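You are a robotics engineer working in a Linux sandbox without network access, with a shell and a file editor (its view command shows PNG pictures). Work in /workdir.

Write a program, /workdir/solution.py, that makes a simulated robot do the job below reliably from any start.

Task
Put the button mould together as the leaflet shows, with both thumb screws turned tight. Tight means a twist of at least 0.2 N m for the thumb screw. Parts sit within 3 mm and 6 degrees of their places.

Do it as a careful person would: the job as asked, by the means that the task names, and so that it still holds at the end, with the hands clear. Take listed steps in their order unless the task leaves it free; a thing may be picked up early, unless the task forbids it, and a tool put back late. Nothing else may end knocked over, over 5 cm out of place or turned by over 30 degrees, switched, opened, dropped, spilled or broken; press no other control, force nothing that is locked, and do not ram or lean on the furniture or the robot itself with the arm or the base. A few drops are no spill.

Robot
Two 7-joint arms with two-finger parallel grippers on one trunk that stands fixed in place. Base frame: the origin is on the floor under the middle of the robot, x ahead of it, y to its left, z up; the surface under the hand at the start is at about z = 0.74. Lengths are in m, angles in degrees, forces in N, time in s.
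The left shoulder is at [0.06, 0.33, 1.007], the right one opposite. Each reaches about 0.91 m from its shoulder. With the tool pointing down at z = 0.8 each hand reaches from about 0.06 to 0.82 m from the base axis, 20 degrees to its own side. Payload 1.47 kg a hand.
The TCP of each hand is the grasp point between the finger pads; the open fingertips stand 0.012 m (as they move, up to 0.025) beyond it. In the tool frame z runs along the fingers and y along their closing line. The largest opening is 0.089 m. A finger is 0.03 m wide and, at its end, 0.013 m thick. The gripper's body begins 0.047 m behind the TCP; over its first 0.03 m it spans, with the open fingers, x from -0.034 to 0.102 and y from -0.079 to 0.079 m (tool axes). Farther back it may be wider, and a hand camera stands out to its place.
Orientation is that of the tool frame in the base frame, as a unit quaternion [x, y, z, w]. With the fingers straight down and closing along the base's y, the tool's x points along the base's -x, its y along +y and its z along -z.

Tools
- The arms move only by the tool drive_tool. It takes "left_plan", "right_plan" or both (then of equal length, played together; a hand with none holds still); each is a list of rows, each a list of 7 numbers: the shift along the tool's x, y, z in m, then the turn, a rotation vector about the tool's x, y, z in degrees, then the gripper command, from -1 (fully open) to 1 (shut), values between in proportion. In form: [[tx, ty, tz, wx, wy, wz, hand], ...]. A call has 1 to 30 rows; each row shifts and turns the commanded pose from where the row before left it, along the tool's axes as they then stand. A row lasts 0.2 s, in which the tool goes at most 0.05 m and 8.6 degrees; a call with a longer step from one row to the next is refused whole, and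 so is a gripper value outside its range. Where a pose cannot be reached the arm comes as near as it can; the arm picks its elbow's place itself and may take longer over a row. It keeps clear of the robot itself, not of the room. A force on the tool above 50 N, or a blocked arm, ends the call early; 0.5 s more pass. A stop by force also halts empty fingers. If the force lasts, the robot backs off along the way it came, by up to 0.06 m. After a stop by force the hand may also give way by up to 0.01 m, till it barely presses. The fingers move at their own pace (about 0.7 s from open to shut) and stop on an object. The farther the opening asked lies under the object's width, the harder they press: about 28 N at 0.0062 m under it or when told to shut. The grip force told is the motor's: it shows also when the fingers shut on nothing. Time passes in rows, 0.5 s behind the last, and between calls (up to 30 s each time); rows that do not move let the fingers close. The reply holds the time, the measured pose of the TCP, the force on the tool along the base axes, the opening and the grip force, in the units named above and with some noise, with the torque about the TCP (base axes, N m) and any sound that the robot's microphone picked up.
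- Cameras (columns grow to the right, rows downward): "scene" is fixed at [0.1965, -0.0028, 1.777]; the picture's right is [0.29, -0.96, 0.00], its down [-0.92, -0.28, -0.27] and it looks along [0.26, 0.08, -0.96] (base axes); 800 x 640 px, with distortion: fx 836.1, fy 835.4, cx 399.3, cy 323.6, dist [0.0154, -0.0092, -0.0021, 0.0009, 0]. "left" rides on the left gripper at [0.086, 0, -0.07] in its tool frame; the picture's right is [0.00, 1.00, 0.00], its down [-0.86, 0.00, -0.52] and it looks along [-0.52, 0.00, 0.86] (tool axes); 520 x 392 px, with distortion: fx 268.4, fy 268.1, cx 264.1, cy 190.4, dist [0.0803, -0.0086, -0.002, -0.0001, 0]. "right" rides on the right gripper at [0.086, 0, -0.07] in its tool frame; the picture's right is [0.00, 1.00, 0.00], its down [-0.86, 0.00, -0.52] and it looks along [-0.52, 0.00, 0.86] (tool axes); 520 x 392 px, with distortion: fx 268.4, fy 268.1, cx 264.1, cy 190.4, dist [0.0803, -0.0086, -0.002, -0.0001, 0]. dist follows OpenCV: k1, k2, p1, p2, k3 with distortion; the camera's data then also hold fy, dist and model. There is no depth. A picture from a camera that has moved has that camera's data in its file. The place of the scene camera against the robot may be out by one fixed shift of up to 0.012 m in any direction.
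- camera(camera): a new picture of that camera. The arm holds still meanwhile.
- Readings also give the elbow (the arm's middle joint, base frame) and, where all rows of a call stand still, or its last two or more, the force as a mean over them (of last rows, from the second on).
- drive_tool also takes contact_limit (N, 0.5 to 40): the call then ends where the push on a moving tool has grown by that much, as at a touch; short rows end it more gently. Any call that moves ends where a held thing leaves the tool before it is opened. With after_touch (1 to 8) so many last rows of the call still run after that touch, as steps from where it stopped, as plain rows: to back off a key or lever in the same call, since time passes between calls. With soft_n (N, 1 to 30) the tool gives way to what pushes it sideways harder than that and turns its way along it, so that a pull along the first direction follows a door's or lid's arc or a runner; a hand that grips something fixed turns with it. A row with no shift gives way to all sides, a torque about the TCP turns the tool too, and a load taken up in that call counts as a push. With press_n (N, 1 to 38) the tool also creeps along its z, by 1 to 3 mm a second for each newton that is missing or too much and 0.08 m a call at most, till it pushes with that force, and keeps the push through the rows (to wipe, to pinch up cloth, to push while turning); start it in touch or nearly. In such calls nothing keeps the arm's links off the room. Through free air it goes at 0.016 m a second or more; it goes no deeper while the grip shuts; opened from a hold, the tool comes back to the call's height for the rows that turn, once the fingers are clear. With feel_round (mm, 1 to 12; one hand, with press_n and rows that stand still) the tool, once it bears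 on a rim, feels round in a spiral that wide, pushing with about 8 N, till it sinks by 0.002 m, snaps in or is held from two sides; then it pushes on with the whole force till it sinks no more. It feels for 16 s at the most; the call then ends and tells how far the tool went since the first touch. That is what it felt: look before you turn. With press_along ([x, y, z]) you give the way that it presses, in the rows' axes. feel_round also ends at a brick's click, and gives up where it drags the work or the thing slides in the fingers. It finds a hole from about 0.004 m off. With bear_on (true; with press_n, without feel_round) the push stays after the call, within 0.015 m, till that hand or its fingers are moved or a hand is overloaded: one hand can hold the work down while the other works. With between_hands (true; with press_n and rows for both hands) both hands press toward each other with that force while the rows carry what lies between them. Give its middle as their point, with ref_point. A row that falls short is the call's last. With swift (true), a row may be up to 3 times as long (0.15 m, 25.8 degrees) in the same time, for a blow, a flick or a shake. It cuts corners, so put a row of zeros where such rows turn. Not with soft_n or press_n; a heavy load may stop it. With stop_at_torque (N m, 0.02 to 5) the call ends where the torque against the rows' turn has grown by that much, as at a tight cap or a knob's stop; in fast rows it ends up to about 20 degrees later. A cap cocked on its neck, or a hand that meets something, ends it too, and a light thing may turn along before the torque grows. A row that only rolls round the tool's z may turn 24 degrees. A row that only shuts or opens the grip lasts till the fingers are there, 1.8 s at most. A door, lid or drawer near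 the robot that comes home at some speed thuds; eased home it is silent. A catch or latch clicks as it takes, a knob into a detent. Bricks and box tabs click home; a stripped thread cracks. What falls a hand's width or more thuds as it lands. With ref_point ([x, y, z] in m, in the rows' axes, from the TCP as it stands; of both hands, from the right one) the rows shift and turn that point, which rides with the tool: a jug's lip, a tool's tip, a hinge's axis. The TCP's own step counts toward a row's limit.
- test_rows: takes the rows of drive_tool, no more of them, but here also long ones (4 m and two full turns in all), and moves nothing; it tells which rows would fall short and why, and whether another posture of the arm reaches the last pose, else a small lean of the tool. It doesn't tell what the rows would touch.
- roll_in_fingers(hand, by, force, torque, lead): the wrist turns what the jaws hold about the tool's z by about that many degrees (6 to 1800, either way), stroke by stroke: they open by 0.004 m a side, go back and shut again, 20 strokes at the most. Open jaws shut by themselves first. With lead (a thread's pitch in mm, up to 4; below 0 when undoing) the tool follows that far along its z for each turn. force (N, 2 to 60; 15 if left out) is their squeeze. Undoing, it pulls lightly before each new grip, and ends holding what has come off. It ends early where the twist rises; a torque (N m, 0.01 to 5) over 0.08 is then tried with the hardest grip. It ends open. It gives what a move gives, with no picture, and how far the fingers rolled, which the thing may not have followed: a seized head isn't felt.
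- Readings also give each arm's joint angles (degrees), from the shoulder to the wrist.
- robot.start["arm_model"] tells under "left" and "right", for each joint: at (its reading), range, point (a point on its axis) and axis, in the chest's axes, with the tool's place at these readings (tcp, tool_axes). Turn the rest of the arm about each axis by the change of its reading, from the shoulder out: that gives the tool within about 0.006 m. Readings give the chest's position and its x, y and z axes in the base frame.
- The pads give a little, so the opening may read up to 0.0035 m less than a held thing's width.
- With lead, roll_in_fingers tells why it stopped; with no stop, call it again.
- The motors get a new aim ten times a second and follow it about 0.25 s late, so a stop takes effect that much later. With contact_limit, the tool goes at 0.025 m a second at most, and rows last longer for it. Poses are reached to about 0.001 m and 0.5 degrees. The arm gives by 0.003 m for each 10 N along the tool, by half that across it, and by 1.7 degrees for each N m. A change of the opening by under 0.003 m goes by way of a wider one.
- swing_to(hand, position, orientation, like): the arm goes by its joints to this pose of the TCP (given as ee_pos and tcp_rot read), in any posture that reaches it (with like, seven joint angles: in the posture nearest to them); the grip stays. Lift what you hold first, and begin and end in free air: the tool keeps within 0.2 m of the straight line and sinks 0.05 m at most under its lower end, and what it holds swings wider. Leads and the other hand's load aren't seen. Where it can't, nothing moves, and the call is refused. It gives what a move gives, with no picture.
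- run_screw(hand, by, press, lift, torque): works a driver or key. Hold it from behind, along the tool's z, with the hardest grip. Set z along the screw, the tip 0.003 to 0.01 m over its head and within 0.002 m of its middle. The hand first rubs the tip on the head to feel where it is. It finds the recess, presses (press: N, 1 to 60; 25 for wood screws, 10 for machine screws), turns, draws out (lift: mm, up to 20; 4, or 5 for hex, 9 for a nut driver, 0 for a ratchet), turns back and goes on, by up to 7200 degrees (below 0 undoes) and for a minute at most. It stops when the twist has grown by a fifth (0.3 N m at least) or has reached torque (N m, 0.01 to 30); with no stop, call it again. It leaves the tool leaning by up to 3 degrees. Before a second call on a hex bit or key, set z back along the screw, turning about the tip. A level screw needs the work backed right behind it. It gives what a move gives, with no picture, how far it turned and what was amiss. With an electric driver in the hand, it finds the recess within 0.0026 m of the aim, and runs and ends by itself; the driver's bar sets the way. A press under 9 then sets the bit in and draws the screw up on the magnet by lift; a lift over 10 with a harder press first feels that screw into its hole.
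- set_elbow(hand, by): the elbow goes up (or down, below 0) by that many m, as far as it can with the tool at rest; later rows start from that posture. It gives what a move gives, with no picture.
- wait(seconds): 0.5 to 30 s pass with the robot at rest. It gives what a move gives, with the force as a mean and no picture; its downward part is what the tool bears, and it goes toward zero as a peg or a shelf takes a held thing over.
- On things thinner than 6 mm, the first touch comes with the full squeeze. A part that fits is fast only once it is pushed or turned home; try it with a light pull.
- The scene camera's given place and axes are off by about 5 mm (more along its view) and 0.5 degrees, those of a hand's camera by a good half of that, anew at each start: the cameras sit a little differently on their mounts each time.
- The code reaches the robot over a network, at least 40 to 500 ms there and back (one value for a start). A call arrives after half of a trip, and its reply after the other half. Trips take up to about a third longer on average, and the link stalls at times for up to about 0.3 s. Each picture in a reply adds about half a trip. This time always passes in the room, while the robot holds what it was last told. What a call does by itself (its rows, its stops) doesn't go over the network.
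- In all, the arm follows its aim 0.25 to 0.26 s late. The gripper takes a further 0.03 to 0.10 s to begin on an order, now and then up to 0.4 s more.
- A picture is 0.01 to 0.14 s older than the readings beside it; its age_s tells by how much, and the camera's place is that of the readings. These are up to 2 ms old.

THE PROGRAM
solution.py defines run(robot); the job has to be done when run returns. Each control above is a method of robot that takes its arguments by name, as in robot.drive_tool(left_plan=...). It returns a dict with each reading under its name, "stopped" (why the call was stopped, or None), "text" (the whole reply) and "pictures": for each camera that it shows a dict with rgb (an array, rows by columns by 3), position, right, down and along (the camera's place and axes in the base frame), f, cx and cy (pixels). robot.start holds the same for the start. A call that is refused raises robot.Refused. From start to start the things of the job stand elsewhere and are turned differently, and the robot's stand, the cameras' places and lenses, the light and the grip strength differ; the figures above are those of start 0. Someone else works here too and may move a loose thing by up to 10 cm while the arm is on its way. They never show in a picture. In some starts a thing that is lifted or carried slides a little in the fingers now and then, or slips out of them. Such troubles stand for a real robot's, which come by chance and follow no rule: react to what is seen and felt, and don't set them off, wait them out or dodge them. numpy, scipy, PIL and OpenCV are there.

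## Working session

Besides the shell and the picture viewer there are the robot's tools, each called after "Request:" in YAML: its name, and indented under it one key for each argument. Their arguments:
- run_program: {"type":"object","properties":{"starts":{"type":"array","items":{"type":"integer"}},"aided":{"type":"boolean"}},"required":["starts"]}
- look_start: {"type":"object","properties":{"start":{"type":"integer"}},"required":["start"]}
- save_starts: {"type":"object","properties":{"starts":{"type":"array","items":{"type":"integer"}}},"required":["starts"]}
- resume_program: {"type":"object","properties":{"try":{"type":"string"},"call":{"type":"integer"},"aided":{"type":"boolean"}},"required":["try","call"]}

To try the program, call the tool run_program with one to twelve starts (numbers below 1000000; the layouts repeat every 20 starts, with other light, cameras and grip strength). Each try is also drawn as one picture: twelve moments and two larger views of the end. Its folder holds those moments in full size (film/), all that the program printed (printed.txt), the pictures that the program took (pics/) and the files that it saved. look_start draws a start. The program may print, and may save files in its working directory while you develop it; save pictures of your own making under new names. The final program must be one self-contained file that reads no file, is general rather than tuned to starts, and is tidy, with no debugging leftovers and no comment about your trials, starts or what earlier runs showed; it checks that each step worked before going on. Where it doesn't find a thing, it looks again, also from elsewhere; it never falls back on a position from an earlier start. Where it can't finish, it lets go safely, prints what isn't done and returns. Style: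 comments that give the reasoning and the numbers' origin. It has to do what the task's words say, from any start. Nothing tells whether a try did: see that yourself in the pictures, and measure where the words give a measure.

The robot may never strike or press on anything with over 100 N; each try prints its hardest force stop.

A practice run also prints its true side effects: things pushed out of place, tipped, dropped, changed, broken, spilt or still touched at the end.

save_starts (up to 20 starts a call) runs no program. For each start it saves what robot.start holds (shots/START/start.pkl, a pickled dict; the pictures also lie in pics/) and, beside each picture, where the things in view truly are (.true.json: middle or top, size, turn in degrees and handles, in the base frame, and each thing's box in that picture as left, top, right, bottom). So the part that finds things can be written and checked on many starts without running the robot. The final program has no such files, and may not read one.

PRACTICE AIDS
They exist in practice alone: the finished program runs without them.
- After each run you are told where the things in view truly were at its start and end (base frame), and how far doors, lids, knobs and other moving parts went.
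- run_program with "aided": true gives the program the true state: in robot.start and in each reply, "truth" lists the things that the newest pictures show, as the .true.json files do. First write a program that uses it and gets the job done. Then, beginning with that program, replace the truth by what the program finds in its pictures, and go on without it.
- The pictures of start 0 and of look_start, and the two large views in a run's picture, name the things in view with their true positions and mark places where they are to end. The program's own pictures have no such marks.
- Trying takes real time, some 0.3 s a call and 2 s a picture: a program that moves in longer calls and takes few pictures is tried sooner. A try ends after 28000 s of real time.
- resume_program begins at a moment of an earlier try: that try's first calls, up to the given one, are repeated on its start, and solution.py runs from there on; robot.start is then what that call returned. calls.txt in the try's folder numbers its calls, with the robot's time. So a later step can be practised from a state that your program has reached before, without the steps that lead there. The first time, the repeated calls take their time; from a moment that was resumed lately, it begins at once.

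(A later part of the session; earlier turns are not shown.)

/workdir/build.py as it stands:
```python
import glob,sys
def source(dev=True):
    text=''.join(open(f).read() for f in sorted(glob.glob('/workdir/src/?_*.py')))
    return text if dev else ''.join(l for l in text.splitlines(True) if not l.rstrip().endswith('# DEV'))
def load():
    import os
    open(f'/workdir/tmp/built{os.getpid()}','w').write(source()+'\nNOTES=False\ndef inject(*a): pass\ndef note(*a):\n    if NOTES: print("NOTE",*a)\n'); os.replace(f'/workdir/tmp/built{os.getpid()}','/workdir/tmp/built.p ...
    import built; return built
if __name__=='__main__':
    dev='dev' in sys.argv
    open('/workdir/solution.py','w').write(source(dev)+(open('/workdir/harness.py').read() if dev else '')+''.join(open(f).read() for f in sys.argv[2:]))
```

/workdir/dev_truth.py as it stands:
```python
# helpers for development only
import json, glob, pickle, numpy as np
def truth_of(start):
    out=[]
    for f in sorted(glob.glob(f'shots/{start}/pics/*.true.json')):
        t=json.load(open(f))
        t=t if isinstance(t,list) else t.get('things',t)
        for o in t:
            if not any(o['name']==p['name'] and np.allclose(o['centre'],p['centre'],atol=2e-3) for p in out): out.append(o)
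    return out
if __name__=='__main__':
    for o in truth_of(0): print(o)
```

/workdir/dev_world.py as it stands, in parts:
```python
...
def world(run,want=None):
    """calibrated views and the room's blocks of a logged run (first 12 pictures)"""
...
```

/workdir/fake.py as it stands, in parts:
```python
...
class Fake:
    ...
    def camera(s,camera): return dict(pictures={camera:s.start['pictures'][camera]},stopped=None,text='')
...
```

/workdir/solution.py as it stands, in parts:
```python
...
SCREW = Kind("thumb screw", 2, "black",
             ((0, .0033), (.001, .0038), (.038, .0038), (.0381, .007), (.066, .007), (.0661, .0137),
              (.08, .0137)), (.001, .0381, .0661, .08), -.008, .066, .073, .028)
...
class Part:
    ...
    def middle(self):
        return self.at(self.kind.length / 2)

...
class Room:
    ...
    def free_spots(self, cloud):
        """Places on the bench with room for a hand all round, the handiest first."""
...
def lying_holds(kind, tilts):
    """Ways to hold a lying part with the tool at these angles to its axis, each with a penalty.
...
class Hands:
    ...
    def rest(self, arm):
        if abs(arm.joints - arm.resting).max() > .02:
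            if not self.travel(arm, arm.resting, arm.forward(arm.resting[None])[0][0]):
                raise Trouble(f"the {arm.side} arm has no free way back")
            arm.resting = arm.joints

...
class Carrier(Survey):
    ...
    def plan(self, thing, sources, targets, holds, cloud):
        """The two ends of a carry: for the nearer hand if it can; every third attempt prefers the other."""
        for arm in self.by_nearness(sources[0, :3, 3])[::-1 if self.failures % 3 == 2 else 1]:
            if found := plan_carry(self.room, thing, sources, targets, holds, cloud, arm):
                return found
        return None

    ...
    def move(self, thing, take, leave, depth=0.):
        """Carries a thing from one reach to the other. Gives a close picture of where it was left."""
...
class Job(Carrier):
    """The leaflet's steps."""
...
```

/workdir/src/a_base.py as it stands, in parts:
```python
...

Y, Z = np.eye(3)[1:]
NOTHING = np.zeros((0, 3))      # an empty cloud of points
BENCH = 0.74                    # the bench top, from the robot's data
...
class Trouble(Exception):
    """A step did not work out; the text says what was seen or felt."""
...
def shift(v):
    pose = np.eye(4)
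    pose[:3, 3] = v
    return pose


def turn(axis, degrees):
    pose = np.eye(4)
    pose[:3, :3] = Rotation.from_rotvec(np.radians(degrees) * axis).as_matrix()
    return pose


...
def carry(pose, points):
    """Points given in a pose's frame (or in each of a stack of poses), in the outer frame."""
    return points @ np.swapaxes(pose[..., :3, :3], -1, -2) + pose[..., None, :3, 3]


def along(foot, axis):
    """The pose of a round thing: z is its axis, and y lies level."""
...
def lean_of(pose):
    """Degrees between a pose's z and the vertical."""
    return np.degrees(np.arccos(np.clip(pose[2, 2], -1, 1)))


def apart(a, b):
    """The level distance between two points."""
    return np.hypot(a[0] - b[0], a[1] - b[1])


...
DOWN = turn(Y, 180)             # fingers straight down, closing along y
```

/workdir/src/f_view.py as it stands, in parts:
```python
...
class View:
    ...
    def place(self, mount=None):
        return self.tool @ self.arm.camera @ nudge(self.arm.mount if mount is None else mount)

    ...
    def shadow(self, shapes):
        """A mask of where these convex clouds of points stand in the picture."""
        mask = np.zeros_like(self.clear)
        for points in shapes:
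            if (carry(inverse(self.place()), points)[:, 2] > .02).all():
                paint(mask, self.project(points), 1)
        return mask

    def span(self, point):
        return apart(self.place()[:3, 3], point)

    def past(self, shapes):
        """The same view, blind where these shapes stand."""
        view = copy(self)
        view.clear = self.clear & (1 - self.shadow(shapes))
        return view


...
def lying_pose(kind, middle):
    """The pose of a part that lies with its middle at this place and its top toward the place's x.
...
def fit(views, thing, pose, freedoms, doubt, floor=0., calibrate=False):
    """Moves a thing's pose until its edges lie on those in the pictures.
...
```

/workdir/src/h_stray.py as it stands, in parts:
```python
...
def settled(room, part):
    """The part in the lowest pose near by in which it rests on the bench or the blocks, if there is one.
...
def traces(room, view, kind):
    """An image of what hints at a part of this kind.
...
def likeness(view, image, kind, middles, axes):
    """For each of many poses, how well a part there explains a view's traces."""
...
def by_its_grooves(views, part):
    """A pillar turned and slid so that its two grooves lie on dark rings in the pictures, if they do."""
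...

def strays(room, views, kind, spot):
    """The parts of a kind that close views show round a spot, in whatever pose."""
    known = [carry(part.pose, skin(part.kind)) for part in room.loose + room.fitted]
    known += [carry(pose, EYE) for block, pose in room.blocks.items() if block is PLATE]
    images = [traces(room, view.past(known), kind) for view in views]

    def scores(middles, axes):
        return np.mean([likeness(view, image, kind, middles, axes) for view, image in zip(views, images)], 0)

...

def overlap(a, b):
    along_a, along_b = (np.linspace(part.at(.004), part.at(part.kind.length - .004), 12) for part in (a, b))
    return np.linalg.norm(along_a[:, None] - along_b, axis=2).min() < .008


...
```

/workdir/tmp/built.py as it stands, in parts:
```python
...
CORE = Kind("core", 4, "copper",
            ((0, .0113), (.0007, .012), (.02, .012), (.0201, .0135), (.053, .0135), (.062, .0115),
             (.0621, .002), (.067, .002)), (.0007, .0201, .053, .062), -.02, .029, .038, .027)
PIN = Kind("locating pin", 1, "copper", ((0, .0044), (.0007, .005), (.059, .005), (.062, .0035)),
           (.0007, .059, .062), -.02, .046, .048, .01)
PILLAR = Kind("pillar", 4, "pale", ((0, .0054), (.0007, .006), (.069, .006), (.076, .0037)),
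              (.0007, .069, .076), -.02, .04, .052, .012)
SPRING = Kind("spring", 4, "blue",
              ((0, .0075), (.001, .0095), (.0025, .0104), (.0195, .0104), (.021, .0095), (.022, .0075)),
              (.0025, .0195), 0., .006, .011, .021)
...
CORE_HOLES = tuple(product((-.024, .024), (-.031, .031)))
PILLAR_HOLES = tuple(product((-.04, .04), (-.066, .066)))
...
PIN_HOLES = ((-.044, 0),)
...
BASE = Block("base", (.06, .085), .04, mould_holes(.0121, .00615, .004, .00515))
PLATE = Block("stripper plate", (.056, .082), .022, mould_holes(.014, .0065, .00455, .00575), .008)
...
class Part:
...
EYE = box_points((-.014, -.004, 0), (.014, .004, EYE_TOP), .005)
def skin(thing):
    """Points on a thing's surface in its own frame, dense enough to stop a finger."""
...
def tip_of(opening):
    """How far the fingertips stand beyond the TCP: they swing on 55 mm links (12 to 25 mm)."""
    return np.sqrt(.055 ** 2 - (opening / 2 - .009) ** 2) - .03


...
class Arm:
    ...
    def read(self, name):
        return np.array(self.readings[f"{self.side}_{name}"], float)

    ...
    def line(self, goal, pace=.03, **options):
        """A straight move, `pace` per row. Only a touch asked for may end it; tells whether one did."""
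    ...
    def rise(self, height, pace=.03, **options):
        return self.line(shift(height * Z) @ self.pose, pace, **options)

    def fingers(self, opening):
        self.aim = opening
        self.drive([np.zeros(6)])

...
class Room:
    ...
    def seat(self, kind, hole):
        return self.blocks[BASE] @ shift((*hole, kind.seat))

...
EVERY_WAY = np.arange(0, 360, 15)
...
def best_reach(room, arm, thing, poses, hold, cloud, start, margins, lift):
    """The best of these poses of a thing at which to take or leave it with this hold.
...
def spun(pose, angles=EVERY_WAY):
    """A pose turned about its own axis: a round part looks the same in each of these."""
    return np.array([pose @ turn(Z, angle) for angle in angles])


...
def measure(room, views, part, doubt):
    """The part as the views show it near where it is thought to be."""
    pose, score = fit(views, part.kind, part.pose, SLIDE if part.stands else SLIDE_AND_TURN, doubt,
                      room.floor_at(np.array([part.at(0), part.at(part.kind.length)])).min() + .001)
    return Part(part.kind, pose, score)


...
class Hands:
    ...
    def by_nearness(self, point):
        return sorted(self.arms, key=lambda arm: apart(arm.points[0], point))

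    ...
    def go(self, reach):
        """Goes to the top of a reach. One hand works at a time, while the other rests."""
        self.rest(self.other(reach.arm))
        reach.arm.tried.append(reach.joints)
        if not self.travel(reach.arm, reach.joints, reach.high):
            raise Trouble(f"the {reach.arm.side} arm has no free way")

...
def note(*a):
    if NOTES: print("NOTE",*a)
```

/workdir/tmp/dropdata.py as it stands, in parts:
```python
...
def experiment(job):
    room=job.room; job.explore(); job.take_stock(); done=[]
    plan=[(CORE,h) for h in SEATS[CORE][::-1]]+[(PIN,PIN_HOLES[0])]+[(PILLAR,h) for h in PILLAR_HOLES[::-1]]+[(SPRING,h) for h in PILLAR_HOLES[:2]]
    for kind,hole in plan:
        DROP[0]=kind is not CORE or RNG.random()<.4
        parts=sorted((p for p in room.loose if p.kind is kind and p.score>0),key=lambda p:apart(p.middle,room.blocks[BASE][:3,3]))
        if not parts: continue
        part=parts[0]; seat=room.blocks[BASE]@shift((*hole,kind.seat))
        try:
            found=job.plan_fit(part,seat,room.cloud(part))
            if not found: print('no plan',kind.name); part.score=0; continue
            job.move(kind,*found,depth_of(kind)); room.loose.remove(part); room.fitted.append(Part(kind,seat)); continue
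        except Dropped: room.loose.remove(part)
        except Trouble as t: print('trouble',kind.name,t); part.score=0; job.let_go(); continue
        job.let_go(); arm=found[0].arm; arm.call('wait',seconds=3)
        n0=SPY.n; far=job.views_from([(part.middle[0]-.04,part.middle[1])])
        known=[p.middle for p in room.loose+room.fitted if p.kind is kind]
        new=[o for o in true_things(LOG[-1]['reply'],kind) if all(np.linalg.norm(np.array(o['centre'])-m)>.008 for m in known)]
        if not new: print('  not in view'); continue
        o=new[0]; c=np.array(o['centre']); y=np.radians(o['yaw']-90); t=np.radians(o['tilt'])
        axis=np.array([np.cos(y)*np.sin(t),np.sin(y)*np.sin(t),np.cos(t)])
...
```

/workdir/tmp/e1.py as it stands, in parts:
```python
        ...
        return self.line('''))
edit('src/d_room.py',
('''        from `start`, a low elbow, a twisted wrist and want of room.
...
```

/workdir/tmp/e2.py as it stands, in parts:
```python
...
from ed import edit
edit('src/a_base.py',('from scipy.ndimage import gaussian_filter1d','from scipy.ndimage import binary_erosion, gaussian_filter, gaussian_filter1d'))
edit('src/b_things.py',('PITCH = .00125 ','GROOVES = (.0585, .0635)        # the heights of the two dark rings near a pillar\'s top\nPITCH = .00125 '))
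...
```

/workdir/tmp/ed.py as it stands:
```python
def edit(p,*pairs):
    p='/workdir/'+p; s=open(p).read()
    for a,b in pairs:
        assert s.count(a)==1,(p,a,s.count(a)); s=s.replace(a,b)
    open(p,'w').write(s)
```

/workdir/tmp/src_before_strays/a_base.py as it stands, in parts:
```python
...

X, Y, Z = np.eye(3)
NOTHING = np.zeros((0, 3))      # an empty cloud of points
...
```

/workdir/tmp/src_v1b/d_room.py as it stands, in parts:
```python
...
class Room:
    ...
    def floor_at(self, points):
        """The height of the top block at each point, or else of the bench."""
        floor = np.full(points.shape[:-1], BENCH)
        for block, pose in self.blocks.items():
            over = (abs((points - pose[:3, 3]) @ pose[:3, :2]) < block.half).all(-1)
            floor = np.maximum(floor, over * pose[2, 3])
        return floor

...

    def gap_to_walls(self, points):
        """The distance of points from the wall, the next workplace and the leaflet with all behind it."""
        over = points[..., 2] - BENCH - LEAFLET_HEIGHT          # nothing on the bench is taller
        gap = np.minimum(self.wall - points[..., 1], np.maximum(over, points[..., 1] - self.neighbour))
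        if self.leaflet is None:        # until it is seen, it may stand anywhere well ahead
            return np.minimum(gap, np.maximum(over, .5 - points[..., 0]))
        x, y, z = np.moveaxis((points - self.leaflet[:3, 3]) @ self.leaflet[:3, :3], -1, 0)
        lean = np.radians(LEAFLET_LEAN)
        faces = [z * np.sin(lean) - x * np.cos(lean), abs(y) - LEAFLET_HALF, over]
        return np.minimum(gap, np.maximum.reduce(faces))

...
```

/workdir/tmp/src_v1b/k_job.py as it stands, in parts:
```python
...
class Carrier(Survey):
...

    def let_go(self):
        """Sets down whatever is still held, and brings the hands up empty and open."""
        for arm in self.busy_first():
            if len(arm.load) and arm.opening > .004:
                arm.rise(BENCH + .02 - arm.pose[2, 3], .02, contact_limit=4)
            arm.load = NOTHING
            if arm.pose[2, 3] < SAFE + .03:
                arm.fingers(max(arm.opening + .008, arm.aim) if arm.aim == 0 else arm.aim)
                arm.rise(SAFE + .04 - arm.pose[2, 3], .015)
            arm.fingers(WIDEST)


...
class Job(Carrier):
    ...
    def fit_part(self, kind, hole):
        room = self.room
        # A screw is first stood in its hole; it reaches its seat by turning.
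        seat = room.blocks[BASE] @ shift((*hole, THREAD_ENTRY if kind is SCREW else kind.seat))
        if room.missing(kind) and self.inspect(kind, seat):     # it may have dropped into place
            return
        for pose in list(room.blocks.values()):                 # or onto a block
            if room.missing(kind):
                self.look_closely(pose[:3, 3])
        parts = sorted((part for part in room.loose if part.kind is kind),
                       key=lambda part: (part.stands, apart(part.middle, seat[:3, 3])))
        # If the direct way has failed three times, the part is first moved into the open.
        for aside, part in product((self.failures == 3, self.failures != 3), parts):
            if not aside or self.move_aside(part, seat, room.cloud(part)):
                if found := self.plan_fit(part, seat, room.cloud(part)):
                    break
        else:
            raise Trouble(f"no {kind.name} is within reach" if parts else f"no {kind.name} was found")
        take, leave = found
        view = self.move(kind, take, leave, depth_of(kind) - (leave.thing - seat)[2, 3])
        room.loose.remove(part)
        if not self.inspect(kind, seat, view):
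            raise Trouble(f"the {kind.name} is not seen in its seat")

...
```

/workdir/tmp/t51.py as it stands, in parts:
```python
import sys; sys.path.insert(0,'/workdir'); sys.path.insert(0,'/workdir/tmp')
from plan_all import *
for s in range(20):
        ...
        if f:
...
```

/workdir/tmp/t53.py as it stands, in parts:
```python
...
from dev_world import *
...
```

```bash
cd /workdir; for f in tmp/dropdata.py tmp/t4[0-9].py tmp/t51.py tmp/t3[0-9].py; do echo "== $f: $(grep -c . $f) lines; $(grep -l 'strays\|find_parts' $f)"; done 2>/dev/null | grep 'tmp.*tmp'; cat dev_drops.py; cat harness.py; ls runs | cut -c1-3 | uniq -c | tr '\n' ';'; ls runs/*/log.pkl | cut -d/ -f2 | tr '\n' ' '
```

```text
== tmp/t42.py: 19 lines; tmp/t42.py
== tmp/t45.py: 23 lines; tmp/t45.py
from dev_world import *
KN={k.name:k for k in KINDS}; BN={b.name:b for b in (BASE,PLATE,RACK,STAND)}
def cases(prefix='016',kinds=None,only=None):
    for run in sorted(r for r in os.listdir('runs') if r.startswith(prefix) and os.path.exists(f'runs/{r}/drops.pkl')):
        if only and run.split('start')[1] not in only: continue
        arms,V=calibrated(run)
        for i,d in enumerate(pickle.load(open(f'runs/{run}/drops.pkl','rb'))):
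            kind=KN[d['kind']]
            if kinds and kind not in kinds: continue
            room=Room(list(arms.values())); room.front,room.wall,room.neighbour,room.leaflet=d['lim']; room.rest=d['rest']
            room.blocks={BN[n]:p for n,p in d['blocks'].items()}; room.loose=[Part(KN[n],p) for n,p in d['loose']]; room.fitted=[Part(KN[n],p) for n,p in d['fitted']]
            yield types.SimpleNamespace(name=f"{run.split('start')[1]}.{i}",kind=kind,room=room,views=[v for v in V if d['first']<=v.n<=d['last']],centre=np.array(d['truth']['centre']),tilt=d['truth']['tilt'],yaw=d['truth']['yaw'],origin=d['origin'])


# ================================================================ development only
import pickle, sys, time, traceback
np.set_printoptions(suppress=True, precision=2, linewidth=200)
LOG = []

class Spy:
    def __init__(s, robot): s.r = robot; s.start = robot.start; s.Refused = robot.Refused; s.n = 0; s.f = open('trace.txt', 'w')
    def __getattr__(s, name):
        def call(**k):
            try: r = getattr(s.r, name)(**k)
            except s.Refused as e:
                print('  REFUSED', name, e, file=s.f, flush=True); raise
            s.n += 1
            LOG.append(dict(name=name, args=k, reply=dict(r), n=s.n))
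            if name != 'camera':
                h = k.get('hand') or ('left' if 'left_plan' in k else 'right')
                opts = {a: (np.round(b, 2).tolist() if isinstance(b, list) else b) for a, b in k.items() if not a.endswith('_plan') and a not in ('position', 'orientation', 'hand', 'like', 'press_along')}
                print(f"  #{s.n} {name} {h} t={r['time']}", np.array(r[h + '_ee_pos']) * 1000, 'F', r[h + '_force'], 'o', r[h + '_opening'], opts, '|', r['stopped'] or '', {a: b for a, b in r.items() if 'sound' in a or 'hear' in a or 'first touch' in a or 'rolled' in a} or '', file=s.f, flush=True)
            else: print(f"  #{s.n} camera {k['camera']}", file=s.f, flush=True)
            return r
        return call

def note(*a):
    print('NOTE', *a, file=SPY.f, flush=True)

def inject(*a): pass

_run = run
def run(robot):
    global SPY
    SPY = Spy(robot); t = time.time()
    try: _run(SPY)
    except Exception: traceback.print_exc(file=sys.stdout)
    pickle.dump([dict(name='start', reply=dict(robot.start), n=0)] + LOG, open('log.pkl', 'wb'))
    print('calls', SPY.n, 'sim', max([e['reply'].get('time', 0) for e in LOG] + [0]), 'real', round(time.time() - t), 'cpu', round(time.process_time()))
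      1 002;      1 003;      1 004;      1 005;      1 006;      1 007;      1 008;      1 009;      4 011;      8 012;     12 013;     12 014;     12 015;     12 016;      8 017;     12 018;     10 019;     10 020;      2 021;     10 022;003_start0 004_start0 005_start0 006_start0 007_start0 009_start0 011_start1 011_start11 011_start17 011_start2 012_start23 012_start24 012_start25 012_start26 012_start29 012_start30 012_start34 012_start35 013_start11 013_start17 017_start1 017_start11 017_start12 017_start14 017_start17 017_start19 017_start6 017_start9 021_start106 021_start117 022_start200 022_start201 022_start202 022_start203 022_start204 022_start205 022_start206 022_start207 022_start208 022_start209 
```

```bash
cd /workdir; cat tmp/t42.py; echo -----; cat tmp/t45.py; ls runs/*/drops.pkl 2>/dev/null | tr '\n' ' '; ls runs/016_start*/ | head -20; cat tmp/stray.py | head -30; df -h . | tail -1
```

```text
import sys; sys.path.insert(0,'/workdir/tmp')
from stray import *
out=[]
def refine(V,kind,m,a):
    pose,score=fit(V,kind,along(m-kind.length/2*a,a),np.eye(6),.004,BENCH)
    return Part(kind,along(pose[:3,3],pose[:3,2]),score)
for c in cases(kinds=(PILLAR,PIN),only=sys.argv[2:]):
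    if apart(c.centre,c.origin[:3,3])<.005 or len(c.views)<4: continue
    c.room.loose=[p for p in c.room.loose if (p.stands and np.linalg.norm(p.middle-c.centre)>.01) or p.kind is not c.kind]
    T=prepared(c); V=c.views[1:]
    for it in range(4):
        F=strays(c.room,V,c.kind,c.centre,3)
        R=[[refine(V,c.kind,m,k*a) for k in (1,-1)] for s,m,a in F]
        print(c.name,c.kind.name[-3:],c.tilt,' | '.join(f"{s:.2f} "+' '.join(f"{p.score:.2f}/{np.linalg.norm(T-p.middle,axis=1).min()*1000:.0f}{'*' if np.linalg.norm(p.middle-c.centre)<.01 else ''}/{lean_of(p.pose):.0f}" for p in r) for (s,m,w),r in zip(F,R)),flush=True)
        k=np.argmax([f[0]+max(p.score for p in r) for f,r in zip(F,R)]); best=max(R[k],key=lambda p:p.score)
        if np.linalg.norm(T-best.middle,axis=1).min()>.008: break
        c.room.loose.append(best)
        if np.linalg.norm(best.middle-c.centre)<.01: out.append((c.name,[p.pose for p in R[k]],[p.score for p in R[k]]))
pickle.dump(out,open(sys.argv[1],'wb'))
-----
import sys; sys.path.insert(0,'/workdir')
from dev_drops import *
import built, time
N=[]; built.note=lambda *a: N.append(a)
out=[]
for c in cases(only=sys.argv[2:]):
    if len(c.views)<4: continue
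    T=[o for v in c.views for o in v.truth or [] if NAMES.get(o['name']) is c.kind]
    tilts=[o['tilt'] for o in T]; T=np.array([o['centre'] for o in T])
    V=c.views[1:]; spot=c.centre[:2]+(.01,-.01); N.clear(); t=time.time()
    c.room.loose=[p for p in c.room.loose if p.stands or p.kind is SCREW]
    before=list(c.room.loose); n0=c.room.missing(c.kind)
    find_parts(c.room,V,(spot-.06,spot+.06),True)
    line=f'{c.name} {c.kind.name[-3:]} {c.tilt} {time.time()-t:.0f}s miss {[c.room.missing(k) for k in KINDS]}:'
    got=False
    for p in c.room.loose:
        if p in before or p.kind is not c.kind: continue
        d=np.linalg.norm(T-p.middle,axis=1); k=d.argmin(); me=np.linalg.norm(T[k]-c.centre)<.003
        line+=f" [{p.score:.2f} d{d[k]*1000:.0f}{'*' if me else ''} {lean_of(p.pose):.0f}/{tilts[k]}]"
        if me and d[k]<.008: got=True; out.append((c.name,p.pose))
    print(line,'' if got else 'MISSED', [[s for _,s in n[2]] for n in N if n[0]==c.kind.name and n[1]==() and n[2]],flush=True)
    if not got: print('    ',[n for n in N if n[0] in('stray','  ->','grooves')])
pickle.dump(out,open(sys.argv[1],'wb'))
runs/016_start0/drops.pkl runs/016_start10/drops.pkl runs/016_start13/drops.pkl runs/016_start15/drops.pkl runs/016_start16/drops.pkl runs/016_start18/drops.pkl runs/016_start2/drops.pkl runs/016_start3/drops.pkl runs/016_start4/drops.pkl runs/016_start5/drops.pkl runs/016_start7/drops.pkl runs/016_start8/drops.pkl runs/016_start0/:
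calls.txt
drops.pkl
film.png
printed.txt
solution.py
trace.txt

runs/016_start10/:
calls.txt
drops.pkl
film.png
printed.txt
solution.py
trace.txt

runs/016_start13/:
calls.txt
drops.pkl
film.png
import sys; sys.path.insert(0,'/workdir')
from dev_drops import *
import time

def unexplained(room, view):
    """Where a view shows neither a hand, a known part, a block's edges or holes, nor the bench's end."""
    (x0, y0), (x1, y1) = room.window
    mat = np.array([*product(np.linspace(x0 + .012, x1, 30), np.linspace(y0, y1, 30), [BENCH])])
    area = np.zeros_like(view.clear)
    paint(area, view.project(mat[carry(inverse(view.place()), mat)[:, 2] > .03]), 1)
    area &= 1 - cv2.dilate(view.shadow(room.shapes(parts=False)), np.ones((3,3)))
    for block, pose in room.blocks.items():
        area |= cv2.erode(view.shadow([carry(pose, np.array([*product((-1, 1), (-1, 1), [0])]) * (*block.half, 0))]), np.ones((3,3)))
    known = [carry(part.pose, skin(part.kind)) for part in room.loose + room.fitted]
    return cv2.erode(area & (view.clear > view.shadow(known)), np.ones((5, 5)))

def streaks(view):
    logs = np.log(view.rgb + 6)
    slope = (cv2.Sobel(logs, -1, 1, 0) + 1j * cv2.Sobel(logs, -1, 0, 1)) / 8
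    field = (slope ** 2).mean(2) / ((abs(slope) ** 2).mean(2) + EPS ** 2)
    return field
EPS=.02

def floors(room, points):
    heights = np.full(points.shape[:-1], BENCH)
    for block, pose in room.blocks.items():
        over = (abs((points - pose[:3, 3]) @ pose[:3, :2]) < block.half).all(-1)
        heights[over] = np.maximum(heights[over], pose[2, 3])
    return heights

/dev/vda        252G  4.8G   77G   6% /
```

```bash
cd /workdir; cat > tmp/e3.py <<'EOF'
import sys; sys.path.insert(0,'/workdir/tmp')
from ed import edit
s=open('/workdir/src/h_stray.py').read()
a=s.index('def strays('); b=s.index('def overlap(')
new='''def by_its_edges(room, views, guess, upright):
    """A guess made exact; or None, if it is a pillar that shows no grooves."""
    kind = guess.kind
    if upright:         # a spring is as long as it is wide, so only its edges tell if it has fallen over
        floor = shift((guess.pose[2, 3] - BENCH) * Z)
        fallen = [Part(kind, floor @ lying_pose(kind, guess.pose @ turn(Z, yaw)))
                  for yaw in range(0, 180, 30) if kind is SPRING]
        return max((measure(room, views, part, .002) for part in (guess, *fallen)),
                   key=lambda part: part.score)
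    if kind is PILLAR:
        part = by_its_grooves(views, settled(room, guess))
        return part and measure(room, views, settled(room, part), .002)
    fits = [fit(views, kind, pose, np.eye(6), .004, BENCH)
            for pose in (guess.pose, guess.reversed)[:1 if guess.stands else 2]]
    free = Part(kind, *max(fits, key=lambda found: found[1]))
    part = measure(room, views, settled(room, free), .002)
    return part if part.score > free.score - .1 else free       # it may lean on a block's side


def strays(room, views, kind, spot):
    """The parts of a kind that close views show round a spot, in whatever pose."""
    known = [carry(part.pose, skin(part.kind)) for part in room.loose + room.fitted]
    known += [carry(pose, EYE) for block, pose in room.blocks.items() if block is PLATE]
    images = [traces(room, view.past(known), kind) for view in views]

    def scores(middles, axes):
        return np.mean([likeness(view, image, kind, middles, axes) for view, image in zip(views, images)], 0)

    for poses in (upright_poses, tilted_poses):
        middles, axes, worth = poses(room, kind, spot, scores)
        for _ in range(5):
            best = worth.argmax()
            # A coloured part's likeness is 0.65 or more, and that of the base's brass nipples under 0.5.
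            if worth[best] < (.2 if kind is PILLAR else .55):
                break
            axis = axes[best] * (1 if axes[best, 2] > 0 else -1)
            guess = Part(kind, along(middles[best] - kind.length / 2 * axis, axis))
            note("stray", kind.name, poses.__name__, round(float(worth[best]), 2), np.round(guess.middle * 1000).tolist(), round(lean_of(guess.pose)))  # DEV
            part = by_its_edges(room, [view.past(known, guess.middle) for view in views], guess,
                                poses is upright_poses)
            note("  ->", part and (round(float(part.score), 2), round(lean_of(part.pose))))  # DEV
            # A lying pillar's edges are faint, but its grooves have vouched for it.
            if part and part.score > (.35 if kind is PILLAR and not part.stands else .6):
                # A spring's colour says nothing about the way it lies.
                yield replace(part, score=part.score + worth[best] * (kind is not SPRING))
            worth[(np.linalg.norm(middles - middles[best], axis=1) < .012) & (abs(axes @ axis) > .95)] = -9


'''
open('/workdir/src/h_stray.py','w').write(s[:a]+new+s[b:])
edit('src/f_view.py',('''    def span(self, point):
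        return apart(self.place()[:3, 3], point)

    def past(self, shapes):
        """The same view, blind where these shapes stand."""
        view = copy(self)
        view.clear = self.clear & (1 - self.shadow(shapes))
        return view
''','''    def past(self, shapes, point=None):
        """The same view, blind where these shapes stand; with a point, only those nearer than it."""
        view, eye = copy(self), self.place()[:3, 3]
        shapes = [shape for shape in shapes if point is None or apart(eye, shape.mean(0)) < apart(eye, point)]
        view.clear = self.clear & (1 - self.shadow(shapes))
        return view
'''))
edit('src/a_base.py',('Y, Z = np.eye(3)[1:]','X, Y, Z = np.eye(3)'))
edit('src/d_room.py',('''    def gap_to_walls(self, points):''','''    def ways_out(self, part):
        """Free shifts of up to 5 cm on a part's own floor that give it more room, the best first."""
        floor, cloud = self.floor_at(part.middle), self.cloud(part)
        points = carry(part.pose, skin(part.kind))
        outline, others = cKDTree(points[:, :2]), cloud[cloud[:, 2] > floor + .003, :2]

        def gaps(way):
            moved = points + way
            return np.append(outline.query(others - way[:2], distance_upper_bound=.03)[0].clip(0, .03),
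                             [self.gap_to_walls(moved).min(), moved[:, 0].min() - self.front])

        now, found = gaps(0 * X), []
        for angle in EVERY_WAY:
            for length in np.arange(.005, .051, .005):
                way = length * turn(Z, angle)[:3, 0]
                then = gaps(way)
                if (then < .002).sum() > (now < .002).sum() or self.floor_at(part.middle + way) != floor:
                    break
                if length > .012:       # the mean counts too, for a way along a wall and out of a corner
                    found.append((then.min() - now.min() + 10 * (then[:-2] - now[:-2]).mean(), way))
        return [way for gain, way in sorted(found, key=lambda pair: -pair[0]) if gain > 0]

    def gap_to_walls(self, points):'''))
edit('src/k_job.py',('''    def let_go(self):''','''    def drag(self, part):
        """Draws a part toward the open under the shut fingertips. Tells whether there was a way."""
        room, points = self.room, carry(part.pose, skin(part.kind))
        cloud, top = room.cloud(part), shift(points[points[:, 2] > points[:, 2].max() - .001].mean(0))
        holds = [turn(X, tilt) @ DOWN @ shift((aside, 0, -tip_of(0)))
                 for tilt, aside in product((0, 20, -20), (0, .011, -.011))]
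        for hold, way, arm in product(holds, room.ways_out(part)[:24:3], self.by_nearness(part.middle)):
            passed = np.vstack([cloud - share * way for share in (0, .33, .67, 1)])
            reach = best_reach(room, arm, replace(part.kind, width=0.), spun(top), hold, passed, arm.joints,
                               (0,), .1)
            if reach:
                break
        else:
            return False
        note("drag", part.kind.name, part.middle * 1000, way * 1000, round(180 - lean_of(reach.low)))  # DEV
        self.taken_at = (part.middle + way / 2,)
        arm.fingers(0)
        self.go(reach)
        arm.line(shift(.01 * Z) @ reach.low)
        if arm.rise(-.015, .005, contact_limit=3):
            arm.rise(-.001)             # the arm gives by 1 mm for 3 N
            arm.line(shift(way) @ arm.pose, .005, contact_limit=15)
        arm.rise(reach.high[2, 3] - arm.pose[2, 3])
        return True

    def let_go(self):'''),
('''        else:
            raise Trouble(f"no {kind.name} is within reach" if parts else f"no {kind.name} was found")
''','''        else:
            if not parts:
                raise Trouble(f"no {kind.name} was found")
            self.taken_at = (parts[0].middle,)      # a closer look comes before any dragging
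            dragged = self.failures and any(map(self.drag, parts))
            raise Trouble(f"the {kind.name} had to be drawn out" if dragged else f"no {kind.name} is in reach")
'''))
EOF
python3 tmp/e3.py
export OMP_NUM_THREADS=1; ulimit -v 3000000
(timeout 500 python3 tmp/t53.py 022_start208 .44 .09 > tmp/o0.txt 2>&1 &) ; timeout 500 python3 tmp/t53.py 022_start206 .34 -.01; sleep 20; cat tmp/o0.txt; grep -h "spring" runs/022_start206/printed.txt | tail -3
```

```text
022_start206 501 [([-2.0, 20.0, 14.0], 63, 78, 0.91), ([-1.0, 19.0, 16.0], 148, -109, 0.64), ([-2.0, 20.0, 15.0], 48, -98, 0.62)]
022_start206 652 [([-2.0, 20.0, 14.0], 117, -102, 0.89), ([-1.0, 20.0, 15.0], 141, -108, 0.61)]
022_start206 782 [([-2.0, 20.0, 14.0], 121, -102, 0.86)]
022_start206 892 [([-2.0, 20.0, 14.0], 120, -102, 0.84)]
022_start208 428 [([-22.0, 2.0, 10.0], 1, -74, 0.63), ([-23.0, 1.0, 10.0], 3, -93, 0.62)]
022_start208 598 [([-23.0, 2.0, 10.0], 90, 0, 0.68)]
022_start208 768 [([-22.0, 1.0, 11.0], 4, -85, 0.62), ([-21.0, 2.0, 11.0], 6, 144, 0.61)]
While fitting spring 4: no spring is within reach.
While fitting spring 4: no spring is within reach.
Not done: fitting spring 4, fitting the stripper plate, fitting thumb screw 1, fitting thumb screw 2, tightening screw 1, tightening screw 2, trying screw 1 again, the final check.
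```

```bash
cd /workdir; cat > tmp/t55.py <<'EOF'
import sys; sys.path.insert(0,'/workdir')
from dev_world import *
import built as B
full=[(CORE,CORE_HOLES),(PIN,PIN_HOLES),(PILLAR,PILLAR_HOLES),(SPRING,PILLAR_HOLES[1:])]
run='022_start208'; c=np.array([.44,.09,.78])
room,V=world(run,lambda n,arm:768<=n<=773 or 428<=n<=433)
room.fitted=[Part(k,room.seat(k,h)) for k,hs in full for h in hs]; c=room.blocks[BASE][:3,3]
m=B.measure
def spy(room,views,part,doubt):
    p=m(room,views,part,doubt); print('    ',np.round((part.middle-c)*1000),round(lean_of(part.pose)),round(np.degrees(np.arctan2(part.pose[1,2],part.pose[0,2]))),'->',np.round((p.middle-c)*1000),round(np.degrees(np.arctan2(p.pose[1,2],p.pose[0,2]))),round(p.score,2)); return p
B.measure=spy; B.NOTES=True
for views in (V[12:15],V[15:18]):
    print([v.n for v in views]); list(strays(room,views,SPRING,c[:2]))
EOF
export OMP_NUM_THREADS=1; ulimit -v 3000000; timeout 300 python3 tmp/t55.py | cut -c1-120 | head -50
```

```text
[428, 430, 432]
NOTE stray spring upright_poses 0.83 [418.0, 90.0, 791.0] 0
     [-22.   0.  11.] 0 0 -> [-22.   1.  11.] 0 0.54
     [-22.   0.  10.] 90 0 -> [-23.   1.  10.] 0 0.42
     [-22.   0.  10.] 90 30 -> [-24.  -0.  10.] 30 0.32
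     [-22.   0.  10.] 90 60 -> [-21.  -1.  10.] 60 0.34
     [-22.   0.  10.] 90 90 -> [-23.   1.  10.] 90 0.57
     [-22.   0.  10.] 90 120 -> [-21.  -1.  10.] 117 0.34
     [-22.   0.  10.] 90 150 -> [-23.   1.  10.] 153 0.35
NOTE   -> (0.57, 90)
NOTE stray spring tilted_poses 0.95 [418.0, 90.0, 791.0] 8
     [-23.   1.  10.] 3 -93 -> [-23.   1.  10.] -93 0.62
NOTE   -> (0.62, 3)
NOTE stray spring tilted_poses 0.73 [418.0, 93.0, 792.0] 28
     [-22.   2.  10.] 154 88 -> [-22.   2.  10.] 88 0.53
NOTE   -> (0.53, 154)
NOTE stray spring tilted_poses 0.69 [421.0, 90.0, 792.0] 15
     [-21.   1.  10.] 1 -74 -> [-22.   2.  10.] -74 0.63
NOTE   -> (0.63, 1)
NOTE stray spring tilted_poses 0.68 [420.0, 90.0, 792.0] 36
     [-21.   1.  13.] 36 -175 -> [-21.   1.  13.] -175 0.49
NOTE   -> (0.49, 36)
NOTE stray spring tilted_poses 0.68 [418.0, 91.0, 792.0] 47
     [-23.   4.  12.] 144 100 -> [-23.   4.  12.] 100 0.55
NOTE   -> (0.55, 144)
[768, 770, 772]
NOTE stray spring upright_poses 0.84 [418.0, 90.0, 791.0] 0
     [-22.   0.  11.] 0 0 -> [-22.   1.  11.] 0 0.58
     [-22.   0.  10.] 90 0 -> [-23.   0.  10.] 0 0.48
     [-22.   0.  10.] 90 30 -> [-23.  -0.  10.] 22 0.41
     [-22.   0.  10.] 90 60 -> [-21.   1.  10.] 66 0.33
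     [-22.   0.  10.] 90 90 -> [-23.   1.  10.] 93 0.6
     [-22.   0.  10.] 90 120 -> [-24.   0.  10.] 120 0.35
     [-22.   0.  10.] 90 150 -> [-22.   1.  10.] 149 0.35
NOTE   -> (0.6, 90)
NOTE stray spring tilted_poses 0.94 [418.0, 90.0, 790.0] 8
     [-23.   1.  11.] 4 -85 -> [-22.   1.  11.] -85 0.62
NOTE   -> (0.62, 4)
NOTE stray spring tilted_poses 0.7 [419.0, 91.0, 791.0] 14
     [-22.   2.  11.] 6 144 -> [-21.   2.  11.] 144 0.61
NOTE   -> (0.61, 6)
NOTE stray spring tilted_poses 0.69 [418.0, 91.0, 791.0] 36
     [-22.   3.  11.] 149 95 -> [-22.   3.  11.] 94 0.59
NOTE   -> (0.59, 149)
NOTE stray spring tilted_poses 0.67 [420.0, 90.0, 793.0] 33
     [-22.   1.  11.] 23 -172 -> [-22.   1.  11.] -172 0.55
NOTE   -> (0.55, 23)
NOTE stray spring tilted_poses 0.67 [418.0, 92.0, 790.0] 40
     [-23.   1.  10.] 40 79 -> [-23.   1.  10.] 79 0.58
NOTE   -> (0.58, 40)
```

```bash
cd /workdir; sed -i 's/return max((measure(room, views, part, .002) for part in (guess, \*fallen)),/return max((measure(room, views, part, .004) for part in (guess, *fallen)),/' src/h_stray.py
cat >> tmp/t55.py <<'EOF'
print([o for o in V[12].truth if 'spring' in o['name']])
EOF
export OMP_NUM_THREADS=1; ulimit -v 3000000; timeout 300 python3 tmp/t55.py | cut -c1-900 | grep -A8 'upright\|centre' | grep -v tilted
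```

```text
NOTE stray spring upright_poses 0.83 [418.0, 90.0, 791.0] 0
     [-22.   0.  11.] 0 0 -> [-22.   2.  11.] 0 0.6
     [-22.   0.  10.] 90 0 -> [-23.   2.  10.] 0 0.69
     [-22.   0.  10.] 90 30 -> [-24.   0.  10.] 30 0.37
     [-22.   0.  10.] 90 60 -> [-23.   2.  10.] 60 0.36
     [-22.   0.  10.] 90 90 -> [-23.   1.  10.] 90 0.56
     [-22.   0.  10.] 90 120 -> [-23.   1.  10.] 120 0.34
     [-22.   0.  10.] 90 150 -> [-22.   1.  10.] 157 0.38
NOTE   -> (0.69, 90)
--
NOTE stray spring upright_poses 0.84 [418.0, 90.0, 791.0] 0
     [-22.   0.  11.] 0 0 -> [-22.   2.  11.] 0 0.6
     [-22.   0.  10.] 90 0 -> [-22.   2.  10.] 0 0.71
     [-22.   0.  10.] 90 30 -> [-24.  -0.  10.] 22 0.44
     [-22.   0.  10.] 90 60 -> [-22.   1.  10.] 60 0.23
     [-22.   0.  10.] 90 90 -> [-23.   1.  10.] 93 0.61
     [-22.   0.  10.] 90 120 -> [-24.   0.  10.] 120 0.36
     [-22.   0.  10.] 90 150 -> [-22.   1.  10.] 160 0.38
NOTE   -> (0.71, 90)
--
[{'name': 'die spring', 'centre': [0.48, 0.024, 0.791], 'size': [0.022, 0.021, 0.022], 'yaw': -78.0, 'tilt': 0, 'foot_top_z': [0.78, 0.802]}, {'name': 'die spring', 'centre': [0.418, 0.092, 0.79], 'size': [0.022, 0.021, 0.022], 'yaw': 89.0, 'tilt': 90, 'foot_top_z': [0.776, 0.805]}, {'name': 'die spring', 'centre': [0.4, 0.156, 0.791], 'size': [0.022, 0.021, 0.022], 'yaw': 125.0, 'tilt': 0, 'foot_top_z': [0.78, 0.802]}, {'name': 'die spring', 'centre': [0.48, 0.156, 0.791], 'size': [0.022, 0.021, 0.022], 'yaw': 72.0, 'tilt': 0, 'foot_top_z': [0.78, 0.802]}]
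```

```bash
cd /workdir; cat > tmp/probe_drag.py <<'EOF'

def _truth(job, point):
    T = job.robot.camera(camera='scene')['truth']
    o = min(T, key=lambda o: apart(o['centre'], point) + (o['name'] == 'stripper plate'))
    return o['name'], o['centre'], o['tilt'], o['yaw']

def probe(self):
    room = self.room
    def test(part, angle):
        way = .035 * turn(Z, angle)[:3, 0]
        room.ways_out = lambda part: [way]
        for arm in self.arms: self.rest(arm)
        before = _truth(self, part.middle)
        ok = self.drag(part); self.let_go()
        for arm in self.arms: self.rest(arm)
        after = _truth(self, part.middle + way / 2)
        print(part.kind.name, 'stands' if part.stands else 'lies', ok, 'way', np.round(way * 1000), 'went', np.round(np.subtract(after[1], before[1]) * 1000), before[2:], after[2:])
        part.pose = shift(np.subtract(after[1], before[1]) * (1, 1, 0)) @ part.pose
    def roomy(kind):
        return sorted((p for p in room.loose if p.kind is kind), key=lambda p: -cKDTree(room.cloud(p)[:, :2]).query(p.middle[:2])[0])
    def away(part):
        c = room.cloud(part)[:, :2]; t = cKDTree(c)
        return max(EVERY_WAY, key=lambda a: t.query((part.middle + .035 * turn(Z, a)[:3, 0])[:2])[0])
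    for kind in (SPRING, SCREW):
        part = roomy(kind)[0]; test(part, away(part))
    for kind in (SPRING, PIN):
        part = roomy(kind)[1 if kind is SPRING else 0]; cloud = room.cloud(part)
        for spot, yaw in product(room.free_spots(cloud), (180, 135, 225, 90, 270)):
            moved = Part(kind, lying_pose(kind, shift(spot) @ turn(Z, yaw)))
            holds = [(p, h) for p, h in lying_holds(kind, (42, 54))]
            found = self.plan(kind, spun(part.pose), moved.pose[None], holds, cloud)
            if found: break
        else:
            print('cannot lay', kind.name); continue
        self.move(kind, *found); part.pose = moved.pose
        test(part, yaw); test(part, yaw + 90); test(part, yaw + 225)

def steps(self):
    yield "finding the base", self.explore, ()
    yield "probe", self.probe, ()
Job.probe, Job.steps = probe, steps
EOF
python3 build.py dev tmp/probe_drag.py; python3 -c "import ast;ast.parse(open('solution.py').read())"
```

```text
(no output)
```

Request:
run_program:
  starts: [200,201]
  aided: true

```text
start 200: the program ran to its end; ended at 155 s after 64 calls; force stops 0; side effects: none; picture: runs/023_start200/film.png
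truly, at the start (base frame, m): guide pillar middle [0.437, 0.333, 0.778], turned 88.0 degrees; copper core middle [0.345, 0.411, 0.773], turned 32.0 degrees; die spring middle [0.568, 0.367, 0.751], turned -17.0 degrees; guide pillar middle [0.436, 0.286, 0.778], turned 88.0 degrees; copper core middle [0.476, 0.418, 0.773], turned 136.0 degrees; die spring middle [0.341, 0.058, 0.751], turned -76.0 degrees; guide pillar middle [0.434, 0.239, 0.778], turned 88.0 degrees; copper core middle [0.565, 0.304, 0.773], turned 81.0 degrees; die spring middle [0.573, 0.195, 0.751], turned -153.0 degrees; guide pillar middle [0.433, 0.192, 0.778], turned 88.0 degrees; copper core middle [0.54, 0.133, 0.773], turned 44.0 degrees; die spring middle [0.328, 0.281, 0.751], turned 146.0 degrees; brass locating pin middle [0.569, 0.005, 0.771], turned 85.0 degrees; stripper plate middle [0.431, -0.311, 0.777], turned -118.0 degrees; thumb screw middle [0.353, 0.189, 0.75], turned -53.0 degrees; thumb screw middle [0.605, -0.181, 0.75], turned 10.0 degrees
truly, at the end (base frame, m): guide pillar middle [0.437, 0.333, 0.778], turned 88.0 degrees; copper core middle [0.345, 0.411, 0.773], turned 32.0 degrees; die spring middle [0.568, 0.367, 0.751], turned -17.0 degrees; guide pillar middle [0.436, 0.286, 0.778], turned 88.0 degrees; copper core middle [0.476, 0.418, 0.773], turned 136.0 degrees; die spring middle [0.341, 0.058, 0.751], turned -76.0 degrees; guide pillar middle [0.434, 0.239, 0.778], turned 88.0 degrees; copper core middle [0.565, 0.304, 0.773], turned 81.0 degrees; die spring middle [0.573, 0.195, 0.751], turned -153.0 degrees; guide pillar middle [0.433, 0.192, 0.778], turned 88.0 degrees; copper core middle [0.54, 0.133, 0.773], turned 44.0 degrees; die spring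 middle [0.308, 0.287, 0.75], turned 75.0 degrees; brass locating pin middle [0.569, 0.005, 0.771], turned 85.0 degrees; stripper plate middle [0.431, -0.311, 0.777], turned -118.0 degrees; thumb screw middle [0.353, 0.189, 0.75], turned -53.0 degrees; thumb screw middle [0.613, -0.179, 0.75], turned 2.0 degrees
spring stands True way [-34.   9.   0.] went [-20.   6.  -1.] (0, 146.0) (90, 75.0)
thumb screw lies True way [34. -9.  0.] went [8. 2. 0.] (81, 10.0) (81, 2.0)
cannot lay spring
cannot lay locating pin
The mould is assembled and both screws are tight.
calls 64 sim 154.9 real 317 cpu 221

start 201: the program ran to its end; ended at 175 s after 69 calls; force stops 0; side effects: none; picture: runs/023_start201/film.png
truly, at the start (base frame, m): guide pillar middle [0.541, 0.341, 0.778], turned 87.0 degrees; copper core middle [0.464, 0.185, 0.773], turned 124.0 degrees; die spring middle [0.466, 0.357, 0.751], turned 153.0 degrees; guide pillar middle [0.538, 0.294, 0.778], turned 87.0 degrees; copper core middle [0.446, 0.087, 0.773], turned 91.0 degrees; die spring middle [0.656, 0.204, 0.751], turned 144.0 degrees; guide pillar middle [0.535, 0.248, 0.778], turned 87.0 degrees; copper core middle [0.664, 0.123, 0.773], turned -140.0 degrees; die spring middle [0.445, 0.252, 0.751], turned -113.0 degrees; guide pillar middle [0.533, 0.201, 0.778], turned 87.0 degrees; copper core middle [0.6, -0.154, 0.773], turned 32.0 degrees; die spring middle [0.807, 0.398, 0.751], turned 117.0 degrees; brass locating pin middle [0.679, -0.076, 0.771], turned 92.0 degrees; stripper plate middle [0.515, -0.295, 0.777], turned -62.0 degrees; thumb screw middle [0.674, -0.22, 0.75], turned 4.0 degrees; thumb screw middle [0.428, 0.008, 0.75], turned -26.0 degrees
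truly, at the end (base frame, m): guide pillar middle [0.541, 0.341, 0.778], turned 87.0 degrees; copper core middle [0.464, 0.185, 0.773], turned 124.0 degrees; die spring middle [0.466, 0.357, 0.751], turned 153.0 degrees; guide pillar middle [0.538, 0.294, 0.778], turned 87.0 degrees; copper core middle [0.446, 0.087, 0.773], turned 91.0 degrees; die spring middle [0.656, 0.204, 0.751], turned 144.0 degrees; guide pillar middle [0.535, 0.248, 0.778], turned 87.0 degrees; copper core middle [0.664, 0.123, 0.773], turned -140.0 degrees; die spring middle [0.445, 0.252, 0.751], turned -113.0 degrees; guide pillar middle [0.533, 0.201, 0.778], turned 87.0 degrees; copper core middle [0.6, -0.154, 0.773], turned 32.0 degrees; die spring middle [0.807, 0.398, 0.751], turned 116.0 degrees; brass locating pin middle [0.679, -0.076, 0.771], turned 92.0 degrees; stripper plate middle [0.515, -0.295, 0.777], turned -62.0 degrees; thumb screw middle [0.676, -0.22, 0.749], turned 3.0 degrees; thumb screw middle [0.428, 0.008, 0.75], turned -26.0 degrees
spring stands True way [34.  9.  0.] went [0. 0. 0.] (0, 117.0) (0, 116.0)
thumb screw lies True way [ 18. -30.   0.] went [ 2.  0. -1.] (81, 4.0) (81, 3.0)
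cannot lay spring
cannot lay locating pin
The mould is assembled and both screws are tight.
calls 69 sim 175.2 real 280 cpu 175
```

```bash
cd /workdir; for r in 200 201; do grep -A8 "NOTE drag" runs/023_start$r/trace.txt | cut -c1-230; done
```

```text
NOTE drag spring [329.86 281.51 751.  ] [-33.81   9.06   0.  ] 0
  #40 drive_tool left t=92.5 [ 299.2  300.2 1078.8] F [0.0, 0.7, 0.4] o 0.0 {} |  
  #41 swing_to left t=94.0 [329.5 281.5 898.9] F [-1.4, -0.1, -0.1] o 0.0 {} |  
  #42 drive_tool left t=95.4 [331.3 280.6 797.5] F [0.1, 0.1, 0.7] o 0.0 {} |  
  #43 drive_tool left t=97.0 [331.2 281.3 786.3] F [-0.2, 0.4, 1.6] o 0.0 {'contact_limit': 3} | stopped in row 4 (left hand): the force on the tool changed by as much as was asked; the commanded pose now lies on the row's line, a
  #44 drive_tool left t=97.9 [331.2 281.3 786.3] F [-1.1, 0.2, 3.1] o 0.0 {} |  
  #45 drive_tool left t=99.9 [295.8 290.6 786.7] F [-2.4, 1.6, 5.4] o 0.0 {'contact_limit': 15} |  
  #46 drive_tool left t=101.3 [296.  290.9 895.5] F [-0.8, -0.4, 1.0] o 0.0 {} |  
  #47 drive_tool left t=102.8 [296.2 290.9 895.6] F [-0.4, 0.3, 0.9] o 0.0886 {} |  
--
NOTE drag thumb screw [ 604.54 -180.5   749.68] [33.81 -9.06  0.  ] 0
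  #52 drive_tool right t=107.5 [ 329.2 -420.8 1079.3] F [-0.4, 0.0, 0.2] o 0.0001 {} |  
  #53 swing_to right t=110.2 [ 610.3 -216.8  899.7] F [-0.5, 0.6, -0.6] o 0.0001 {} |  
  #54 drive_tool right t=112.5 [ 611.  -214.7  802.9] F [-0.3, 0.8, 0.2] o 0.0001 {} |  
  #55 drive_tool right t=114.1 [ 610.8 -214.   793.8] F [0.5, -0.5, 0.9] o 0.0001 {'contact_limit': 3} | stopped in row 4 (right hand): the force on the tool changed by as much as was asked; the commanded pose now lies on the row'
  #56 drive_tool right t=114.9 [ 610.6 -214.5  793.5] F [0.2, 0.3, 2.7] o 0.0001 {} |  
  #57 drive_tool right t=117.0 [ 643.8 -224.   792.5] F [0.6, 0.0, -0.2] o 0.0001 {'contact_limit': 15} |  
  #58 drive_tool right t=118.6 [ 642.9 -223.5  898.2] F [0.0, 0.4, 0.0] o 0.0001 {} |  
  #59 drive_tool right t=120.0 [ 643.3 -223.1  899.7] F [0.3, -0.3, 0.5] o 0.0888 {} |  
NOTE drag spring [809.18 400.3  751.  ] [33.81  9.06  0.  ] 20
  #41 drive_tool left t=99.8 [ 299.7  299.9 1078.4] F [0.3, -0.9, 0.3] o 0.0002 {} |  
  #42 swing_to left t=102.6 [ 450.   120.  1078.3] F [-0.8, 0.0, -1.2] o 0.0002 {} |  
  #43 swing_to left t=105.1 [795.6 399.4 897.9] F [-0.1, -0.1, 0.3] o 0.0002 {} |  
  #44 drive_tool left t=106.6 [797.7 396.9 795.2] F [-1.1, -0.2, 0.8] o 0.0002 {} |  
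  #45 drive_tool left t=108.2 [796.8 397.1 787.3] F [0.0, -0.5, 0.0] o 0.0002 {'contact_limit': 3} | stopped in row 4 (left hand): the force on the tool changed by as much as was asked; the commanded pose now lies on the row's lin
  #46 drive_tool left t=109.1 [795.6 397.4 787.3] F [0.9, 0.3, 1.2] o 0.0002 {} |  
  #47 drive_tool left t=111.3 [826.  407.7 788.9] F [-0.8, 2.0, 4.1] o 0.0002 {'contact_limit': 15} |  
  #48 drive_tool left t=112.8 [823.  406.4 850.4] F [0.1, 0.3, 0.2] o 0.0002 {} |  
--
NOTE drag thumb screw [ 674.28 -219.86  749.68] [ 17.5  -30.31   0.  ] 0
  #57 drive_tool right t=126.0 [ 329.4 -420.8 1080.4] F [-0.1, -0.3, -0.2] o 0.0002 {} |  
  #58 swing_to right t=128.4 [ 677.3 -255.6  899.1] F [0.1, 0.7, -0.4] o 0.0002 {} |  
  #59 drive_tool right t=130.1 [ 679.1 -254.9  802.5] F [-0.9, 0.5, -0.1] o 0.0002 {} |  
  #60 drive_tool right t=131.9 [ 678.3 -254.4  794.1] F [0.4, -0.6, 0.7] o 0.0002 {'contact_limit': 3} | stopped in row 4 (right hand): the force on the tool changed by as much as was asked; the commanded pose now lies on the row'
  #61 drive_tool right t=132.8 [ 677.8 -253.5  793.7] F [0.6, -1.1, 1.5] o 0.0002 {} |  
  #62 drive_tool right t=135.0 [ 693.6 -283.7  794.1] F [0.8, 0.3, 0.7] o 0.0002 {'contact_limit': 15} |  
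  #63 drive_tool right t=137.3 [ 694.4 -283.2  898.3] F [0.1, -0.3, -0.6] o 0.0002 {} |  
  #64 drive_tool right t=139.6 [ 694.5 -283.1  898.4] F [0.0, 0.4, 0.2] o 0.0886 {} |  
```

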